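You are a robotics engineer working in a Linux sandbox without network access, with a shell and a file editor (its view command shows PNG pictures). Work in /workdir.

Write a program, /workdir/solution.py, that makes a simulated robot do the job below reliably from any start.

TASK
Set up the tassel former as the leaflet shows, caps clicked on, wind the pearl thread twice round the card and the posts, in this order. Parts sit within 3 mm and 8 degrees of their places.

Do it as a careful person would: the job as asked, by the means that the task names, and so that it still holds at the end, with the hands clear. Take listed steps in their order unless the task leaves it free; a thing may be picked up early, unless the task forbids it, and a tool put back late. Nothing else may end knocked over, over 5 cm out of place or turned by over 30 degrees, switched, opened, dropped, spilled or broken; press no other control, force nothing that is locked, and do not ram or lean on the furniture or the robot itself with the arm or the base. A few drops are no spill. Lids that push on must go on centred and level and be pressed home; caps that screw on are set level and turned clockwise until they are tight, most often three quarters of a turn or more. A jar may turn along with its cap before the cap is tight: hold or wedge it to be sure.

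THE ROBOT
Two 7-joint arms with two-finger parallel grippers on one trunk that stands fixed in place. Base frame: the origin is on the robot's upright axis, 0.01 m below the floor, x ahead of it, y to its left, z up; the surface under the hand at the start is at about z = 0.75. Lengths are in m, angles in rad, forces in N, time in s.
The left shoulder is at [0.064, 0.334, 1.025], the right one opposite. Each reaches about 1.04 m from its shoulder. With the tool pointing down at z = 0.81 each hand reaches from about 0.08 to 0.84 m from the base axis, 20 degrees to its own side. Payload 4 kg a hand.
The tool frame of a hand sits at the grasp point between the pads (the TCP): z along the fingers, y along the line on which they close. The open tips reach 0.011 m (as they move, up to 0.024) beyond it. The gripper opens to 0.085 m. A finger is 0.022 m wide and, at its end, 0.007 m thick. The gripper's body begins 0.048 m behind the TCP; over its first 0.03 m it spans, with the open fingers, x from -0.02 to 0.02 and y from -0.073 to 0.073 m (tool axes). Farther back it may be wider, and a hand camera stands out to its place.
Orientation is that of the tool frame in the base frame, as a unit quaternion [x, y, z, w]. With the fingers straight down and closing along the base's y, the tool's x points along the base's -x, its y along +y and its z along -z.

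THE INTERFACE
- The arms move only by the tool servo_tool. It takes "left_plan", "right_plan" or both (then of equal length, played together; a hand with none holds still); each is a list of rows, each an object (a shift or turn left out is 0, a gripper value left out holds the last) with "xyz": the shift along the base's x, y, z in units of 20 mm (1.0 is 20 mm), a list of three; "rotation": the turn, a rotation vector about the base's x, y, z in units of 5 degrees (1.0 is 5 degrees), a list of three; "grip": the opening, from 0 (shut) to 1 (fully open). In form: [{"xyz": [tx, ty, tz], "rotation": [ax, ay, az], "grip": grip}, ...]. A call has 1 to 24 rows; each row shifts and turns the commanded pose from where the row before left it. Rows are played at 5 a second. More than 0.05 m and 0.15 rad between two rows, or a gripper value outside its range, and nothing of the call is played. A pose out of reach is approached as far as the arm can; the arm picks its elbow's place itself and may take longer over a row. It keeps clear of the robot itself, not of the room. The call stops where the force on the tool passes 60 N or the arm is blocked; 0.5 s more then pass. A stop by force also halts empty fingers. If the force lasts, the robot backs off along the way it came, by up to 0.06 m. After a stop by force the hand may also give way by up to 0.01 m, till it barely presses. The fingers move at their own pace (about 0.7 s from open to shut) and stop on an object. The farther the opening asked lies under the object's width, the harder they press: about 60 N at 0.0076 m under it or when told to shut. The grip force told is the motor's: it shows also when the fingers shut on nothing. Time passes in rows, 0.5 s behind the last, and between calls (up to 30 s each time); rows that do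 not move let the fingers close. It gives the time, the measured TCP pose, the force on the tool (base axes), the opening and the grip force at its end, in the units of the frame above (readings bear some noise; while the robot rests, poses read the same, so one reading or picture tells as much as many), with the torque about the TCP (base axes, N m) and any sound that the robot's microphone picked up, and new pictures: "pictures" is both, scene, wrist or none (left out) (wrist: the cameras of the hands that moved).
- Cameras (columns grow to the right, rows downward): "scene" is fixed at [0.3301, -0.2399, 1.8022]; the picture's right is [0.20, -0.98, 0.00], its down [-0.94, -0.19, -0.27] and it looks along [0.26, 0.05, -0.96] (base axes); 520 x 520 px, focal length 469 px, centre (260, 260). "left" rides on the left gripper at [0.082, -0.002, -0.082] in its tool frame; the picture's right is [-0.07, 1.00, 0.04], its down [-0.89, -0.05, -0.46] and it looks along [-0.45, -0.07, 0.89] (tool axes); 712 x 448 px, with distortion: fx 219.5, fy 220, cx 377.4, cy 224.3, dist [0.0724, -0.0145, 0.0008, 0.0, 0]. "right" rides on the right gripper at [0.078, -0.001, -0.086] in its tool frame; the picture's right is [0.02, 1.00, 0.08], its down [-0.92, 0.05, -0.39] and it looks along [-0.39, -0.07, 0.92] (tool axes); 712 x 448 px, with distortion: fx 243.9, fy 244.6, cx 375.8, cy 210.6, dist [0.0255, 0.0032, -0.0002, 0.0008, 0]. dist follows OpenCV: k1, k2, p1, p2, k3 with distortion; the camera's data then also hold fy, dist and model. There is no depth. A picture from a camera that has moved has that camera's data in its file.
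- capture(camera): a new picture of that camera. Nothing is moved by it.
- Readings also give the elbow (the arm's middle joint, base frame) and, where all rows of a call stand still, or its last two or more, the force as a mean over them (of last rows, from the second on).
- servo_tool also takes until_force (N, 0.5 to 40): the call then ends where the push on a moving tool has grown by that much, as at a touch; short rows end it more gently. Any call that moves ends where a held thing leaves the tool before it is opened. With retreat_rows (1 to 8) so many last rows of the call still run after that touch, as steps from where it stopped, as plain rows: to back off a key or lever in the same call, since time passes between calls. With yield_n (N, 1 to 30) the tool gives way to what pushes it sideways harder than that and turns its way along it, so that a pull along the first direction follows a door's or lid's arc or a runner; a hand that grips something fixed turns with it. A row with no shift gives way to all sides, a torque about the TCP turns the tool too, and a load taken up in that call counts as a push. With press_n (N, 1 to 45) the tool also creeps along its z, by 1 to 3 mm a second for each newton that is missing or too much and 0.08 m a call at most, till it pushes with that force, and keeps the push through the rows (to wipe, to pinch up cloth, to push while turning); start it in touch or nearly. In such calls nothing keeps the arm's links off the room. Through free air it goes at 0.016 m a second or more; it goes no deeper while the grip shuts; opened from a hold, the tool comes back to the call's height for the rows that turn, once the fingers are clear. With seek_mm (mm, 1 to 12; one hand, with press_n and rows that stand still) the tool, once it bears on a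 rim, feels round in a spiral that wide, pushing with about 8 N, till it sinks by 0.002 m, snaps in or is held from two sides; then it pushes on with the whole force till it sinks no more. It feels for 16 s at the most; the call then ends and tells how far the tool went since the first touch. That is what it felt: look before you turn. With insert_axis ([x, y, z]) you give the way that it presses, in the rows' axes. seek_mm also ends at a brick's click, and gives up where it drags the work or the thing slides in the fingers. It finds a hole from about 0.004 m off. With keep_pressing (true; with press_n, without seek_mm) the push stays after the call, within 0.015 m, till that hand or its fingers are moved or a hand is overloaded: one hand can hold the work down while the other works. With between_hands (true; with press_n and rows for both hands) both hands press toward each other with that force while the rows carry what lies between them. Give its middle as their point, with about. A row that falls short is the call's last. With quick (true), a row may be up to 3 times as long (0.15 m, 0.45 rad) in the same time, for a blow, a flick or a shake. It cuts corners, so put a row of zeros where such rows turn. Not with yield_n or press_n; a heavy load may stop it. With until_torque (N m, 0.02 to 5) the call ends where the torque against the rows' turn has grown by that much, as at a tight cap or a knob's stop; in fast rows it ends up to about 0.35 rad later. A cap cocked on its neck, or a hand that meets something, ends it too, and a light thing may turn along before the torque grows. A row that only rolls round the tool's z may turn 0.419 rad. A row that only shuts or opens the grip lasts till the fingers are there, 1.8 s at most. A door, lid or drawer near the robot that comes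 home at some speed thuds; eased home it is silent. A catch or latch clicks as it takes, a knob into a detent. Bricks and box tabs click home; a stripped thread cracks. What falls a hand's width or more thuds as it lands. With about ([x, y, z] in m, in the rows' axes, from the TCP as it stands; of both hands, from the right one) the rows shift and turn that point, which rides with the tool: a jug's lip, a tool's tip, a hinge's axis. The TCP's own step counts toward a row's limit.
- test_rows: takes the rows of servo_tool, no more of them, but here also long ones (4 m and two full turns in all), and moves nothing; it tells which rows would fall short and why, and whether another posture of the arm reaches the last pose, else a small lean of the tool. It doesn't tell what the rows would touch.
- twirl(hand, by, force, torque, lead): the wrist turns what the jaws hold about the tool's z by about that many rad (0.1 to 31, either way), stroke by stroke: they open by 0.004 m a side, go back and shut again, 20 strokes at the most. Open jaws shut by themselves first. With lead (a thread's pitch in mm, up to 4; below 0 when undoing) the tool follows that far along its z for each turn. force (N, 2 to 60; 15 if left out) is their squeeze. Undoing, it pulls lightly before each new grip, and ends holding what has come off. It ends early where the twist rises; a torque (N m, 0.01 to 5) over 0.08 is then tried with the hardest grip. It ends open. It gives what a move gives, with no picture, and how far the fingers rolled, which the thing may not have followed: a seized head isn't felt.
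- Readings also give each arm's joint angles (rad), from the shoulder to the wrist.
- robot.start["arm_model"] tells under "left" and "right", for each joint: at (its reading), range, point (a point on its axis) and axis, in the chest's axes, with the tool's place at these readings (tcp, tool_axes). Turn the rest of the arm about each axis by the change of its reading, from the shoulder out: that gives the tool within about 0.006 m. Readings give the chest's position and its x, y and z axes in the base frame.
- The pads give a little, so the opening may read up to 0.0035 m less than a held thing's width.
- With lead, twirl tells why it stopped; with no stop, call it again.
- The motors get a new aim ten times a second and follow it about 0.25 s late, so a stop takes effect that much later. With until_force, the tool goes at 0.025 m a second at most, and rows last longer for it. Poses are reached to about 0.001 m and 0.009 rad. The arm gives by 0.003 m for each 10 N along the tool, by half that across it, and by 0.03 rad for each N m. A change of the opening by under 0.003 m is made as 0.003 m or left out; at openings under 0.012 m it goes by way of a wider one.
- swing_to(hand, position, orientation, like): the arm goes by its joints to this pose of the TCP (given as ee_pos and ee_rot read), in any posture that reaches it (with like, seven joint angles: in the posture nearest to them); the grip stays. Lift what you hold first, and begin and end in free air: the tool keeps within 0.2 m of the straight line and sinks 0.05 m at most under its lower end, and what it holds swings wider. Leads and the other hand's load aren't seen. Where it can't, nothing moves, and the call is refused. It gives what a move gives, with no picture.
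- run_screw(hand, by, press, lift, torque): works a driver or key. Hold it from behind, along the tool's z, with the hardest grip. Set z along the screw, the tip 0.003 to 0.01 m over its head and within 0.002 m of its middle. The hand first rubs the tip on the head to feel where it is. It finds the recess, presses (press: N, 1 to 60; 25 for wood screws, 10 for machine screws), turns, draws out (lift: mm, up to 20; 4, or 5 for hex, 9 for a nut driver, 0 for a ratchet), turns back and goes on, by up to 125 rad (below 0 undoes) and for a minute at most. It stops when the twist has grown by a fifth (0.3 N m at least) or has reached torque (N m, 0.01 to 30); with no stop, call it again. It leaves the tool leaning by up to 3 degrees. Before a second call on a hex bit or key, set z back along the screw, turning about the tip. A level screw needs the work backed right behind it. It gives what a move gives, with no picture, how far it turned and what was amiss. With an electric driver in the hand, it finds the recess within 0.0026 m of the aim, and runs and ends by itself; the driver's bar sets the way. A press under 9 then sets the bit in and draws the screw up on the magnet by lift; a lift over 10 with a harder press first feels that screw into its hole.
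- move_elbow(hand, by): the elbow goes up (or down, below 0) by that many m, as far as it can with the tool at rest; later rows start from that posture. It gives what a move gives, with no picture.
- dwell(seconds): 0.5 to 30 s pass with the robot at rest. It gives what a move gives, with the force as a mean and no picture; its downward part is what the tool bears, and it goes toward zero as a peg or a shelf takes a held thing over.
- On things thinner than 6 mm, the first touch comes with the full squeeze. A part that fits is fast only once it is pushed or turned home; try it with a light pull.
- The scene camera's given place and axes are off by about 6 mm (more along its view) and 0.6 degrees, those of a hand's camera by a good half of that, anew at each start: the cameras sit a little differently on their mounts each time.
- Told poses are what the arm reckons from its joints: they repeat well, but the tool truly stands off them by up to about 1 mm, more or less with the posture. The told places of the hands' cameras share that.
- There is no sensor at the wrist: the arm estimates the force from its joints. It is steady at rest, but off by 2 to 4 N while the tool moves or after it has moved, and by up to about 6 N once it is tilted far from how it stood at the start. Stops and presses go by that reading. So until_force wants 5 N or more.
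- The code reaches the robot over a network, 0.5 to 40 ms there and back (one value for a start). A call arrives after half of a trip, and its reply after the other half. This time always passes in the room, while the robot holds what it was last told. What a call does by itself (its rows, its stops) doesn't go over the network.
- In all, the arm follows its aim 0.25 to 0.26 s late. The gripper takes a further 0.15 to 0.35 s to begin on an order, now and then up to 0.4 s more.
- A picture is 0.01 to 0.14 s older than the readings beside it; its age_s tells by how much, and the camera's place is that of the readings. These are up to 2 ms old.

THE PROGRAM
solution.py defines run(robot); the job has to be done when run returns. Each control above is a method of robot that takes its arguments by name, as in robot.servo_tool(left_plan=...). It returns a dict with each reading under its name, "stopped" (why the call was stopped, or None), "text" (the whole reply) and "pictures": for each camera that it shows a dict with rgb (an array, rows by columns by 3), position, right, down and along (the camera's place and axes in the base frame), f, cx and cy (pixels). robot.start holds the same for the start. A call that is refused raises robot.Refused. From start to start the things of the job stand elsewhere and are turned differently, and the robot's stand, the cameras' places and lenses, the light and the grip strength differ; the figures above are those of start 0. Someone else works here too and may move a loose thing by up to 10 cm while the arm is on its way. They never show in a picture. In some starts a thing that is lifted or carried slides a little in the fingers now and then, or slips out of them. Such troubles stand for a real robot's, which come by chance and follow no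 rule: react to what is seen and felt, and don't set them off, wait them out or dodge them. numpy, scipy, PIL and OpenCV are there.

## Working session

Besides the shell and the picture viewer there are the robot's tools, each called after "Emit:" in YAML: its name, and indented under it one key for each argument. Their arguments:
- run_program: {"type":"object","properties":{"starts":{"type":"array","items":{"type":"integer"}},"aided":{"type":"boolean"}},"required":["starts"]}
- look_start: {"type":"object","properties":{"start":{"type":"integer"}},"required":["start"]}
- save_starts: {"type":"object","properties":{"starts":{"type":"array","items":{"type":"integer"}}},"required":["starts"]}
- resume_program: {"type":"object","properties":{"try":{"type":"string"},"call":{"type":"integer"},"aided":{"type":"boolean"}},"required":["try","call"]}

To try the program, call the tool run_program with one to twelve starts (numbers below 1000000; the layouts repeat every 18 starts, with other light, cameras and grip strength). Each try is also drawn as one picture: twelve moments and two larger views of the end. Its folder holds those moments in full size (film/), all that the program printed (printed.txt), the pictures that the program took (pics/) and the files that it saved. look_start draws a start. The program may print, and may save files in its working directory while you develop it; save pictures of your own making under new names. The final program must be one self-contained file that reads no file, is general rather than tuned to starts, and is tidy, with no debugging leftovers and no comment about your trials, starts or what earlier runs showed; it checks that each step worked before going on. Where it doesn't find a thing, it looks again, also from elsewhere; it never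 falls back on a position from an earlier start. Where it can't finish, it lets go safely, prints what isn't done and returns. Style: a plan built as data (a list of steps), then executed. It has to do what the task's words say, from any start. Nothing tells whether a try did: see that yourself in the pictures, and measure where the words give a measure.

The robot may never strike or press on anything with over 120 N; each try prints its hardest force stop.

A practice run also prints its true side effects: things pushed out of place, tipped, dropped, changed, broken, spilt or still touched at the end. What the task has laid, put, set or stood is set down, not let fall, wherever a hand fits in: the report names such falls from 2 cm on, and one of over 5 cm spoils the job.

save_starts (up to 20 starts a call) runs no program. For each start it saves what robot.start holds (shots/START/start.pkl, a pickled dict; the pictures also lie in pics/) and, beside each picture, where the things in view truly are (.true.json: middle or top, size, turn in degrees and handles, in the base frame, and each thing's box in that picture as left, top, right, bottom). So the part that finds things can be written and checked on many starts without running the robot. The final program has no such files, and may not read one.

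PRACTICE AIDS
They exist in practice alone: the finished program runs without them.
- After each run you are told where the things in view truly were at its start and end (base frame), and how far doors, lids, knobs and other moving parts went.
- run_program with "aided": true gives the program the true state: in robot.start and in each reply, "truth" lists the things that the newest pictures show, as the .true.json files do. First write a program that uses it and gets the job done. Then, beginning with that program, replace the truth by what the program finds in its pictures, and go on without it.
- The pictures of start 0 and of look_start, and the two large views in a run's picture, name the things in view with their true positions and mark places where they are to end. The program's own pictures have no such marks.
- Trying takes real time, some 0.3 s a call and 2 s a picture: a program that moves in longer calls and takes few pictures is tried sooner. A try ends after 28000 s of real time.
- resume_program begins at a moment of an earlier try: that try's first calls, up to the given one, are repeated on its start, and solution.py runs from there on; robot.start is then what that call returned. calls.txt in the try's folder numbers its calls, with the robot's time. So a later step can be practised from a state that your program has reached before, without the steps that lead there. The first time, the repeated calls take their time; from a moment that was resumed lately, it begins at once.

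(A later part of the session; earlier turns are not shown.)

```bash
cd /workdir; cat src/a_geo.py src/b_view.py
```

```text
"""Set up the tassel former and wind the pearl thread twice round it.

The right hand builds, the left hand watches from the side and fetches what lies
out of the right hand's reach. Things are found by fitting models of them to the
hand cameras' pictures. Poses are 4x4 matrices; models are given in millimetres.
"""
import contextlib
import copy
import itertools
from typing import Callable, NamedTuple

import cv2
import numpy as np
from scipy import ndimage, signal
from scipy.sparse.csgraph import dijkstra
from scipy.spatial import KDTree
from scipy.spatial.transform import Rotation

X, Y, Z = np.eye(3)
MM = 0.001
WORK_HEIGHT = 0.75
DEG = np.pi / 180
CORNERS = np.array(list(itertools.product((-1.0, 1.0), repeat=3)))
inv, norm = np.linalg.inv, np.linalg.norm


# ---------------------------------------------------------------- geometry

def frame(place=(0, 0, 0), axes=np.eye(3)):
    pose = np.eye(4)
    pose[:3, :3], pose[:3, 3] = axes, place
    return pose


def turn(axis, degrees):
    return frame(axes=Rotation.from_rotvec(axis * degrees * DEG).as_matrix())


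def carry(pose, points):
    """Points of a body under one pose, or under each of a stack of poses."""
    moved = np.asarray(points) @ np.swapaxes(pose[..., :3, :3], -1, -2)
    return moved + (pose[:3, 3] if pose.ndim == 2 else pose[:, None, :3, 3])


def nudged(pose, steps, axes=np.eye(3)):
    """The pose after a shift and a turn about its own origin, both along the given axes."""
    steps = np.asarray(steps, float)
    out = np.broadcast_to(pose, steps.shape[:-1] + (4, 4)).copy()
    out[..., :3, :3] = Rotation.from_rotvec(steps[..., 3:] @ axes.T).as_matrix() @ pose[..., :3, :3]
    out[..., :3, 3] += steps[..., :3] @ axes.T
    return out


def lattice(*ranges):
    return np.stack(np.meshgrid(*ranges, indexing="ij"), -1).reshape(-1, len(ranges)).astype(float)


def span(reach, step):
    count = int(round(reach / step))
    return np.arange(-count, count + 1) * step


def first(items):
    return items[0]


def unit(vectors):
    return vectors / np.maximum(norm(vectors, axis=-1, keepdims=True), 1e-12)


def wrap(degrees, period=360):
    return (degrees + period / 2) % period - period / 2


def bearing(vector):
    return np.arctan2(vector[..., 1], vector[..., 0]) / DEG


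def ray_length(origin, rays, half):
    """How far along each ray a box about the origin of coordinates begins (inf: missed)."""
    slope = 1 / np.where(np.abs(rays) < 1e-9, 1e-9, rays)
    middle, extent = -origin * slope, half * np.abs(slope)
    near, far = (middle - extent).max(-1), (middle + extent).min(-1)
    return np.where((near < far) & (far > 0), near, np.inf)


def in_sight(eye, points, boxes):
    """The share of the points that none of the boxes hides from the eye."""
    return np.all([ray_length((eye - pose[:3, 3]) @ pose[:3, :3], (points - eye) @ pose[:3, :3], half) > 1
                   for pose, half in boxes], 0).mean()


def clearance(poses, carried, boxes):
    """For each pose of a body made of the carried boxes, its gap to the nearest of the other boxes."""
    moved = np.concatenate([poses @ local for local, _ in carried])
    halves = np.repeat([half for _, half in carried], len(poses), 0)
    least = np.full(len(moved), 0.1)
    for pose, half in boxes:
        local = inv(pose) @ moved
        near = norm(np.maximum(np.abs(local[:, :3, 3]) - half, 0), axis=1) - norm(halves, axis=1) < least
        own = np.swapaxes(local[near, :3, :3], 1, 2)
        crossed = np.cross(own[:, :, None], np.eye(3)).reshape(-1, 9, 3)
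        axes = unit(np.concatenate([own, own * 0 + np.eye(3), crossed + 1e-9], 1))
        gaps = (np.abs(axes @ local[near, :3, 3:]) - np.abs(axes) @ half[:, None]
                - np.abs(axes @ local[near, :3, :3]) @ halves[near, :, None])
        least[near] = np.minimum(least[near], gaps.max((1, 2)))
    return least.reshape(len(carried), -1).min(0)


# ---------------------------------------------------------------- models

class Shape:
    """A body as solid boxes, short edge pieces and sample points on its surface."""

    def __init__(self, scale, colour=None, trust=1):
        self.k, self.colour, self.trust = scale * MM, colour, trust
        self.boxes, self.hollows = [], []
        self.ends, self.faces = np.zeros((0, 2, 3)), np.zeros((0, 2, 3))
        self.smooth = np.zeros(0, bool)
        self.skin, self.area = np.zeros((0, 3)), np.zeros((0, 3))

    def edge(self, a, b, face, other, step, smooth=False):
        """An edge between two faces; a smooth one shows only on the silhouette."""
        count = max(1, int(round(norm(b - a) / step)))
        knots = np.linspace(a, b, count + 1) * self.k
        self.ends = np.r_[self.ends, np.stack([knots[:-1], knots[1:]], 1)]
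        self.faces = np.r_[self.faces, [[face, other]] * count]
        self.smooth = np.r_[self.smooth, [smooth] * count]

    def ring(self, middle, half, face, side, step):
        """A level rectangle of edges; its side faces look out (1) or in (-1), or it is flat (0)."""
        for out, along in ((X, Y), (-X, Y), (Y, X), (-Y, X)):
            mid, reach = middle + out * [*half, 0], along * [*half, 0]
            self.edge(mid - reach, mid + reach, face, out * side if side else face, step)

    def solid(self, middle, half, patch=None):
        middle, half = np.array(middle, float), np.array(half, float)
        self.boxes.append((frame(middle * self.k), half * self.k))
        for axis, sign in itertools.product(range(3), (-1, 1)) if patch else ():
            counts = np.maximum(1, np.round(2 * half / patch)).astype(int)
            ranges = [((np.arange(n) + 0.5) / n * 2 - 1) * h for n, h in zip(counts, half)]
            ranges[axis] = [sign * half[axis]]
            points = lattice(*ranges) + middle
            area = np.eye(3)[axis] * sign * 4 * half.prod() / half[axis] / len(points)
            self.skin = np.r_[self.skin, points * self.k]
            self.area = np.r_[self.area, [area] * len(points)]

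    def block(self, middle, half, step, patch=None):
        self.solid(middle, half, patch)
        middle, half = np.array(middle, float), np.array(half, float)
        for up in (Z, -Z):
            self.ring(middle + up * half, half[:2], up, 1, step)
        for a, b in itertools.product((X, -X), (Y, -Y)):
            self.edge(middle + (a + b - Z) * half, middle + (a + b + Z) * half, a, b, step)

    def turned(self, profile, sectors):
        """A body of revolution from (radius, height) pairs, bottom to top."""
        around = np.arange(sectors) * 2 * np.pi / sectors
        mesh = np.array([[[r * np.cos(t), r * np.sin(t), z] for t in around] for r, z in profile])
        beside = np.roll(mesh, -1, 1)
        area = np.cross(beside[:-1] - mesh[1:], beside[1:] - mesh[:-1]) / 2
        face = unit(area)
        for i, j in np.ndindex(face.shape[:2]):
            if i:
                self.edge(mesh[i, j], beside[i, j], face[i - 1, j], face[i, j], np.inf, True)
            if profile[i][1] != profile[i + 1][1]:
                self.edge(mesh[i, j], mesh[i + 1, j], face[i, j - 1], face[i, j], np.inf, True)
        middles = (mesh[1:] + mesh[:-1] + beside[1:] + beside[:-1]) / 4
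        self.skin = np.r_[self.skin, middles.reshape(-1, 3) * self.k]
        self.area = np.r_[self.area, area.reshape(-1, 3)]

    def hollow(self, middle, face, around):
        """A hole or groove, which looks darker than the points around it."""
        self.hollows.append((np.array([middle, *(middle + np.array(around))]) * self.k, face))

    def placed(self, pose):
        return [(pose @ local, half) for local, half in self.boxes]


SOCKET_Y = 29.8
POST_HOLDERS = ((70, -134.7), (70, -199.4))
CARD_HOLDER = (-3, -168)
STUDS = ((-80, -130.5), (-80, -194.5))


def make_shapes(scale):
    """The things of the job. Each has z up and its long level axis along y when in its place."""
    colours = dict(board=None, felt=None, stand="green", post="wood", pin="wood", collar="wood", card="wood",
                   cap="red", bead="teal")
    shapes = {name: Shape(scale, colour) for name, colour in colours.items()}
    board, felt, stand, post, pin, collar, card, cap, bead = shapes.values()
    board.block((0, 0, -5.7), (119.5, 239.6, 4.7), 25)
    for shape in (board, felt):
        shape.ring(0.4 * Z, (112.5, 232.4), Z, 0, 25)
    for x, y in POST_HOLDERS:
        board.solid((x, y, 9), (12.5, 14.5, 9))
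    board.solid((*CARD_HOLDER, 9), (6.5, 29.5, 9))
    for x, y in STUDS:
        board.solid((x, y, 0), (2, 2, 8))
    stand.solid((0, 0, 7.5), (49.3, 68.9, 7), 20)
    stand.ring(14.4 * Z, (49.9, 69.8), Z, 1, 14)
    stand.ring(0.7 * Z, (49.3, 68.9), -Z, 1, 14)
    for y in (SOCKET_Y, -SOCKET_Y):
        stand.solid((0, y, 25.4), (12.4, 14.4, 10.4))
        stand.ring(y * Y + 35.8 * Z, (13, 15.2), Z, 1, 14)
        stand.ring(y * Y + 15.1 * Z, (12.4, 14.4), -Z, 1, 14)
    stand.smooth[:] = True
    post.block((0, 0, 0), (7, 9, 56), 14, 9)
    pin.solid((0, 0, 0), (7, 9, 56))
    for shape in (post, pin):
        shape.turned([(3, 56), (3, 60), (3, 63), (2, 65), (0, 66)], 6)
        shape.solid((0, 0, 60.5), (2, 2, 4.5))
    for face, z in itertools.product((Y, -Y), (-25, 10, 48)):
        post.hollow(9 * face + z * Z, face, [4.3 * X, -4.3 * X])
    for up in (Z, -Z):
        collar.ring(6 * up, (16.6, 18.6), up, 1, 12)
        collar.ring(4.5 * up, (7.6, 9.6), up, -1, 12)
    for a, b in itertools.product((X, -X), (Y, -Y)):
        collar.edge(16.6 * a + 18.6 * b - 6 * Z, 16.6 * a + 18.6 * b + 6 * Z, a, b, 12)
    for sign in (-1, 1):
        collar.solid((0, sign * 14.1, 0), (16.6, 4.5, 6), 9)
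        collar.solid((sign * 12.1, 0, 0), (4.5, 9.6, 6), 9)
    card.block((0, 0, 0), (1, 24, 40), 12, 12)
    cap.turned([(0, -9), (11.4, -9), (12.1, -4), (11.7, 1), (9.4, 7.5), (0, 9.2)], 16)
    cap.hollow(-9 * Z, -Z, [[7 * np.cos(t), 7 * np.sin(t), 0] for t in range(6)])
    cap.solid((0, 0, 0), (10.5, 10.5, 9))
    bead.turned([(0, -7.5), (5, -7.5), (8.6, -3), (8.6, 3), (5, 7.5), (0, 7.5)], 12)
    bead.solid((0, 0, 0), (7.5, 7.5, 7.5))
    return shapes


def tip_reach(gap):
    """How far the fingertips stand beyond the TCP at this opening."""
    return np.sqrt(0.0575 ** 2 - (gap / 2 - 0.0055) ** 2) - 0.0332


def leaflet_shape():
    """The leaflet with its dark panel, from the middle of its lower edge; x runs up the sheet."""
    leaflet = Shape(1, "green")
    leaflet.solid((163, 0, -8), (163, 210, 8))
    leaflet.solid((64.5, -130.5, 0), (48.5, 70.5, 0.1), 14)
    leaflet.ring(np.array([64.5, -130.5, 0]), (48.5, 70.5), Z, 0, 20)
    return leaflet


def pad_shape():
    """The clean edges of a finger pad, from the middle of its inner face's tip."""
    pad = Shape(1, trust=4)
    for a, b, step in (((-7, 0.2, 0.9), (7, 0.2, 0.9), 4), ((-11, 0.2, -5), (-11, 0.2, -25), 4),
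                       ((10, 1.2, -1.2), (10, 5.7, -1.2), 1.5)):
        pad.edge(np.array(a), np.array(b), X, -X, step)
    return pad


def gripper_boxes(gap, camera):
    """The gripper at this opening, with its camera and wrist, as boxes in the tool frame."""
    tip, boxes = tip_reach(gap), []
    for side in (-1, 1):
        def link(a, b, width, thickness):
            a, b = np.array([0, side * a[0], a[1]]), np.array([0, side * b[0], b[1]])
            along = unit(b - a)
            axes = np.c_[X, np.cross(along, X), along]
            boxes.append((frame((a + b) / 2, axes), np.array([width, thickness, norm(b - a) / 2])))
        y = gap / 2
        link((y + 0.00375, tip), (y + 0.00375, tip - 0.0375), 0.011, 0.00375)
        link((y + 0.006, tip - 0.008), (y + 0.011, tip - 0.04), 0.008, 0.005)
        link((y + 0.003, tip - 0.042), (y + 0.032, tip - 0.052), 0.0135, 0.009)
        link((y + 0.007, tip - 0.042), (0.0127, -0.078), 0.0195, 0.007)
        link((y + 0.0255, tip - 0.051), (0.055 + 0.3 * y, -0.085), 0.0135, 0.007)
    boxes.append((frame([0, 0, -0.063]), np.array([0.02, 0.02, 0.015])))
    boxes.append((frame([0, 0, -0.112]), np.array([0.038, 0.045, 0.039])))
    boxes.append((frame([0, 0, -0.24]), np.array([0.047, 0.047, 0.09])))
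    boxes.append((frame(camera - [0, 0, 0.015]), np.array([0.025, 0.035, 0.025])))
    return boxes


# ---------------------------------------------------------------- pictures

# From log RGB to brightness, red over green and green over blue.
TONE = np.array([[1 / 3, 1, 0], [1 / 3, -1, 1], [1 / 3, 0, -1]], np.float32)
CONTRAST = np.array([1, 2, 2], np.float32)
BLACK = 6.0


def sample(image, pixels, method=cv2.INTER_LINEAR):
    """The image's values at an array of (column, row) positions."""
    flat = pixels.reshape(-1, 2).astype(np.float32)
    grid = np.resize(flat, (len(flat) // 512 + 1, 512, 2))
    values = cv2.remap(image, grid, None, method, borderMode=cv2.BORDER_REPLICATE)
    return values.reshape((-1,) + image.shape[2:])[:len(flat)].reshape(pixels.shape[:-1] + image.shape[2:])


def excess(values, where):
    """The values less their mean over those pixels around that belong to a region."""
    total, count = (cv2.blur(np.float32(where * layer), (101, 101)) for layer in (values, 1))
    return values - total / (count + 1e-6)


def grain(tone):
    """The direction of the edges at each pixel, as cosine and sine of twice its angle; 0 where there is none."""
    right, down = (cv2.Sobel(tone * CONTRAST, -1, *order, scale=1 / 8) for order in ((1, 0), (0, 1)))
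    moments = np.stack([right ** 2 - down ** 2, 2 * right * down, right ** 2 + down ** 2], -2).sum(-1)
    moments = cv2.GaussianBlur(moments, (0, 0), 0.8)
    return moments[..., :2] / (moments[..., 2:] + 0.04 ** 2)


class Camera:
    """A camera's lens, and what has been learned of its mounting error and its colours."""

    WIDEST = 1.7

    def __init__(self, picture):
        self.focal = np.array([picture["f"], picture.get("fy", picture["f"])], float)
        self.centre = np.array([picture["cx"], picture["cy"]], float)
        self.dist = np.array(picture.get("dist", np.zeros(5)), float)
        self.size = np.array(picture["rgb"].shape[1::-1])
        self.mount = np.eye(4)
        tone = (np.log(picture["rgb"] + BLACK) @ TONE).reshape(-1, 3)
        low, high = np.percentile(tone[:, 0], [55, 80])
        self.white = np.median(tone[(tone[:, 0] >= low) & (tone[:, 0] <= high)], 0)
        self.felt = (0.4, -0.15)
        seen = (lattice(range(self.size[1]), range(self.size[0]))[:, ::-1] - self.centre) / self.focal
        ideal = seen.copy()
        for _ in range(12):
            ideal = np.clip(ideal + 0.7 * (seen - self.bend(ideal)), -2.5, 2.5)
        self.rays = np.c_[ideal, np.ones(len(ideal))].reshape(self.size[1], self.size[0], 3).astype(np.float32)

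    def bend(self, ideal):
        k1, k2, p1, p2, k3 = self.dist
        x, y = ideal[..., 0], ideal[..., 1]
        r = np.minimum(x * x + y * y, self.WIDEST ** 2)
        grow = 1 + r * (k1 + r * (k2 + r * k3)) + 2 * (p1 * y + p2 * x)
        return np.stack([x * grow + p2 * r, y * grow + p1 * r], -1)

    def project(self, points):
        """Pixels of points in the camera's frame, and whether they lie in the picture."""
        ideal = np.clip(points[..., :2] / np.maximum(points[..., 2:], 0.005), -4, 4)
        pixels = self.bend(ideal) * self.focal + self.centre
        inside = ((pixels > 3) & (pixels < self.size - 4)).all(-1)
        return pixels, inside & (points[..., 2] > 0.02) & (norm(ideal, axis=-1) < self.WIDEST)


class View:
    """One picture, with the robot's parts that may show in it."""

    def __init__(self, camera, picture, robot_boxes=(), tool=None, gap=None):
        self.camera, self.robot_boxes, self.tool, self.gap = camera, list(robot_boxes), tool, gap
        axes = np.array([picture["right"], picture["down"], picture["along"]], float).T
        self.told = frame(picture["position"], Rotation.from_matrix(axes).as_matrix())
        self.rgb = cv2.GaussianBlur(picture["rgb"].astype(np.float32), (0, 0), 0.6) + BLACK
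        self.tone = np.log(self.rgb) @ TONE
        self.grain = grain(self.tone)
        self.depth, self.match = self.cover([]), np.zeros(self.rgb.shape[:2], np.float32)

    @property
    def pose(self):
        return self.told @ self.camera.mount

    def cover(self, boxes, margin=0.0004):
        """The depth of the nearest of these boxes at every second pixel (inf where there is none)."""
        rays = self.camera.rays[::2, ::2]
        depth = np.full(rays.shape[:2], np.inf, np.float32)
        for pose, half in boxes:
            local = inv(self.pose) @ pose
            corners = carry(local, CORNERS * (half + margin))
            origin = -local[:3, 3] @ local[:3, :3]
            if corners[:, 2].max() < 0.02 or (np.abs(origin) < half + margin).all():
                continue
            pixels = self.camera.project(corners)[0] / 2
            slack = 3 + 0.1 * np.ptp(pixels) if corners[:, 2].min() > 0.02 else 1000
            (u0, v0), (u1, v1) = np.maximum([pixels.min(0) - slack, pixels.max(0) + slack], 0).astype(int)
            window = depth[v0:v1, u0:u1]
            window[:] = np.minimum(window, ray_length(origin, rays[v0:v1, u0:u1] @ local[:3, :3], half + margin))
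        return depth

    def region(self, boxes):
        """The pixels in which these boxes would show."""
        covered = np.isfinite(self.cover(boxes, 0.0015)).repeat(2, 0).repeat(2, 1)
        return covered[:self.rgb.shape[0], :self.rgb.shape[1]]

    def likeness(self, colour, felt=None):
        """How much each pixel looks like the colour, from -1 to 1."""
        bright, red, warm = np.moveaxis(self.tone - self.camera.white, -1, 0)
        felt_red, felt_warm = self.camera.felt

        def unlike_felt():
            """Glossy wood may look just like the felt, so in front of the felt that tells nothing."""
            tint = warm - red * felt_warm / felt_red
            around = cv2.medianBlur(np.uint8(np.clip(tint, 0, 0.11) * 2000), 101) / 2000
            gloss = np.clip((excess(bright, felt & (bright < -0.5)) - 0.2) / 0.2, -0.2, 0.7)
            dull = np.minimum(0.5, (-bright - 0.4) / 0.15)
            return np.maximum((tint - 1.3 * around - 0.055) / (0.045 + 0.4 * around), np.where(felt, gloss, dull))

        tests = {
            "felt": lambda: [(-bright - 0.55) / 0.15, (np.abs(red) - 0.08) / 0.05],
            "wood": lambda: [unlike_felt(), (red + 0.3 * warm - 0.13) / 0.06, (felt_red + 0.4 - red) / 0.1],
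            "red": lambda: [(red - felt_red - 0.33) / 0.15],
            "green": lambda: [(-red - 0.12) / 0.08],
            "teal": lambda: [(-red - warm - 0.45) / 0.12, (-red - 0.2) / 0.1],
        }[colour]()
        return np.clip(np.min(tests, 0), -1, 1).astype(np.float32)

    def expect(self, colour, blockers=(), lookalikes=(), felt=()):
        """Get ready to look for a thing of this colour among other things that are known."""
        self.depth = self.cover(self.robot_boxes + list(blockers))
        if colour:
            self.match = self.likeness(colour, self.region(felt) & ~self.region(self.robot_boxes))
            self.match[self.region(lookalikes) & (self.match > 0)] = 0

    def sight(self, points):
        """Pixels of points in the camera's frame, and whether they can be seen."""
        pixels, inside = self.camera.project(points)
        return pixels, inside & (points[..., 2] < sample(self.depth, pixels / 2, cv2.INTER_NEAREST) + 0.003)

    def read(self, image, points):
        """An image's values at points in the room, and whether the points can be seen."""
        pixels, seen = self.sight(carry(inv(self.pose), points))
        return sample(image, pixels), seen

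    def ground(self, pixels, height):
        """Where the pixels' rays meet a level plane."""
        rays = sample(self.camera.rays, np.asarray(pixels)) @ self.pose[:3, :3].T
        return self.pose[:3, 3] + rays * (height - self.pose[2, 3]) / np.minimum(rays[..., 2:], -1e-3)


def unhidden(shape, eyes, points):
    """Which of a shape's points its own boxes leave in sight, for each place of the eye."""
    free = np.ones((len(eyes), len(points)), bool)
    for local, half in shape.boxes if len(shape.boxes) > 1 else ():
        free &= ray_length((eyes - local[:3, 3])[:, None], points - eyes[:, None], half - 0.0002) > 1
    return free


def outline(view, shape, poses):
    """The shape's edge pieces in the picture, for a stack of poses in the camera's frame.

    Gives their ends in pixels, their normals, and their lengths as seen (0 where hidden).
    """
    eyes, middles = inv(poses)[:, :3, 3], shape.ends.mean(1)
    facing = (np.einsum("nsk,sfk->nsf", eyes[:, None] - middles, shape.faces) > 0).sum(-1)
    points = carry(poses, shape.ends.reshape(-1, 3)).reshape(len(poses), -1, 2, 3)
    pixels, seen = view.sight(points)
    seen = seen.all(-1) & np.where(shape.smooth, facing == 1, facing > 0) & unhidden(shape, eyes, middles)
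    along = pixels[:, :, 1] - pixels[:, :, 0]
    length = norm(along, axis=-1) * seen * np.where(facing == 1, 1, 0.5)
    return pixels, unit(along)[..., ::-1] * [1, -1], length


def find_edges(view, shape, pose, reach):
    """Match the shape's edge pieces to the colour edges within some pixels of them."""
    pixels, normals, length = (part[0] for part in outline(view, shape, pose[None]))
    use = length > 0.8
    pixels, normals, length = pixels[use], normals[use], length[use]
    offsets = span(reach + 1.5, 0.5)
    along = pixels[:, :1] + np.linspace(0.12, 0.88, 7)[:, None] * (pixels[:, 1:] - pixels[:, :1])
    profile = sample(view.rgb, along[:, None] + offsets[:, None, None] * normals[:, None, None]).mean(2)
    change, level = profile[:, 2:] - profile[:, :-2], profile[:, 1:-1]
    slope = norm(change / level.mean(1, keepdims=True) @ TONE * CONTRAST, axis=-1)
    strength = norm(change / level @ TONE * CONTRAST, axis=-1)[:, 1:-1]
    before, at, after = slope[:, :-2], slope[:, 1:-1], slope[:, 2:]
    peak = (at > before) & (at >= after)
    where = offsets[2:-2] + 0.25 * (after - before) / np.maximum(2 * at - before - after, 1e-6) * peak
    merit = peak * strength / (strength + 0.25) * np.exp(-0.5 * (where / (0.8 * reach)) ** 2)
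    best = np.arange(len(merit)), merit.argmax(1)
    weight = peak[best] * strength[best] ** 2 / (strength[best] ** 2 + 0.1 ** 2) * np.minimum(length / 8, 1)
    points = shape.ends.mean(1)[use]
    target = (view.camera.project(carry(pose, points))[0] * normals).sum(1) + where[best]
    return points, normals, target, weight * shape.trust


def settle(layout, doubt, reaches=(4, 3, 2, 1.5)):
    """Adjust unknowns until the models' edges lie on those in the pictures.

    layout(unknowns) lists (view, shape, pose in the camera's frame); doubt is how far
    each unknown may be expected to lie from 0.
    """
    doubt = np.array(doubt, float)
    x = np.zeros(len(doubt))
    for reach in reaches:
        matches = [find_edges(*sighting, reach) for sighting in layout(x * doubt)]
        trust = np.concatenate([match[3] for match in matches])

        def misses(trial):
            return np.concatenate([
                (view.camera.project(carry(pose, points))[0] * normals).sum(1) - target
                for (view, _, pose), (points, normals, target, _) in zip(layout(trial * doubt), matches)])

        miss = misses(x)
        slopes = np.stack([(misses(x + 0.01 * e) - miss) / 0.01 for e in np.eye(len(x))], 1)
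        step = np.zeros(len(x))
        for _ in range(6):
            weight = trust / (1 + ((miss + slopes @ step) / (0.35 * reach)) ** 2) / 0.5 ** 2
            step = -np.linalg.solve(slopes.T * weight @ slopes + np.eye(len(x)), slopes.T * weight @ miss + x)
        x += step
    return x * doubt


def support(views, shape, poses):
    """How well the pictures bear out each pose of the shape: about 1 when fully, 0 or less when not."""
    total, weights = np.zeros(len(poses)), np.full(len(poses), 0.2)
    for view in views:
        local = inv(view.pose) @ poses
        if not view.camera.project(carry(local, shape.skin[::9]))[1].any():
            continue
        eyes = inv(local)[:, :3, 3]
        area = np.maximum(np.einsum("nsk,sk->ns", unit(eyes[:, None] - shape.skin), shape.area), 0)
        area *= unhidden(shape, eyes, shape.skin + 0.0005 * unit(shape.area))
        pixels, seen = view.sight(carry(local, shape.skin))
        share = area * seen / (area.sum(1, keepdims=True) + 1e-9)
        shown = share.sum(1)
        evidence = 0.25 * (share * sample(view.match, pixels)).sum(1)
        pixels, normals, length = outline(view, shape, local)
        use = length > 0
        along = pixels[use][:, :1] + np.array([[0.2], [0.5], [0.8]]) * np.diff(pixels[use], axis=1)
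        across = normals[use][:, None]
        step = norm((sample(view.tone, along + across) - sample(view.tone, along - across)).mean(1) * CONTRAST, axis=1)
        border = (sample(view.match, along + 2 * across) - sample(view.match, along - 2 * across)).mean(1)
        merit = np.zeros(length.shape)
        x, y = normals[use].T
        aligned = (sample(view.grain, along).mean(1) * np.c_[x * x - y * y, 2 * x * y]).sum(1)
        merit[use] = 0.5 * step / (step + 0.3) + 0.15 * np.abs(border) + 0.8 * aligned - 0.44
        evidence += shown * (merit * length).sum(1) / (length.sum(1) + 1)
        for points, face in shape.hollows:
            pixels, seen = view.sight(carry(local, points))
            bright = sample(view.tone, pixels)[..., 0]
            facing = np.clip(unit(eyes - points[0]) @ face / 0.2 - 1, 0, 1) * seen.all(1)
            darkness = np.clip(bright[:, 1:].min(1) - bright[:, 0] - 0.1, -0.15, 0.3)
            evidence += facing * darkness / np.sqrt(len(shape.hollows))
        sharpness = min(1.0, view.camera.focal[0] * MM / norm(eyes, axis=1).mean() / 1.5)
        worth = sharpness * np.sqrt(np.minimum(4 * area.sum(1) / norm(shape.area, axis=1).sum(), 1))
        total += worth * evidence
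        weights += worth * np.sqrt(shown)
    return total / weights.mean()


def climb(views, shape, poses, doubt, axes=np.eye(3), unlikely=0):
    """Search round the best of the poses, ever more narrowly, for what the pictures bear out best."""
    chance = np.random.default_rng(0)
    steps, unlikely = np.zeros((len(poses), 6)), np.zeros(len(poses)) + unlikely
    for width, keep in ((1, 10), (0.7, 8), (0.4, 5), (0.2, 3), (0, 1)):
        merit = support(views, shape, nudged(poses, steps, axes)) - 0.003 * ((steps / doubt) ** 2).sum(1)
        best = np.argsort(unlikely - merit)[:keep]
        parents = np.resize(best, 150)
        poses, steps, unlikely = poses[parents], steps[parents], unlikely[parents]
        steps[len(best):] += chance.normal(size=(150 - len(best), 6)) * doubt * width
    return nudged(poses[0], steps[0], axes)


def refine(views, shape, pose, doubt, axes=np.eye(3), reaches=(3, 2, 1.5)):
    def layout(steps):
        return [(view, shape, inv(view.pose) @ nudged(pose, steps, axes)) for view in views]
    return nudged(pose, settle(layout, doubt, reaches), axes)


def find_rectangle(view, middle, reach, half, yaws, scales, cell):
    """The level rectangle near middle that best covers the colour looked for: (merit, pose, scale)."""
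    ticks, best = span(reach + max(half), cell), (-np.inf, None, None)
    plane = lattice(ticks, ticks, [0])
    for yaw in yaws:
        base = frame(middle) @ turn(Z, yaw)
        match, seen = view.read(view.match, carry(base, plane))
        plan = (match * seen).reshape(len(ticks), -1)
        for scale in scales:
            size = 2 * np.round(np.array(half) * scale / cell - 0.5).astype(int) + 1
            inner = ndimage.uniform_filter(plan, size) * size.prod()
            band = ndimage.uniform_filter(plan, size + 8) * (size + 8).prod() - inner
            merit = (inner / size.prod() - band / ((size + 8).prod() - size.prod())).ravel() / 2
            merit[np.abs(plane).max(1) > reach] = -1
            if merit.max() > best[0]:
                best = merit.max(), base @ frame(plane[merit.argmax()]), scale
    return best
```

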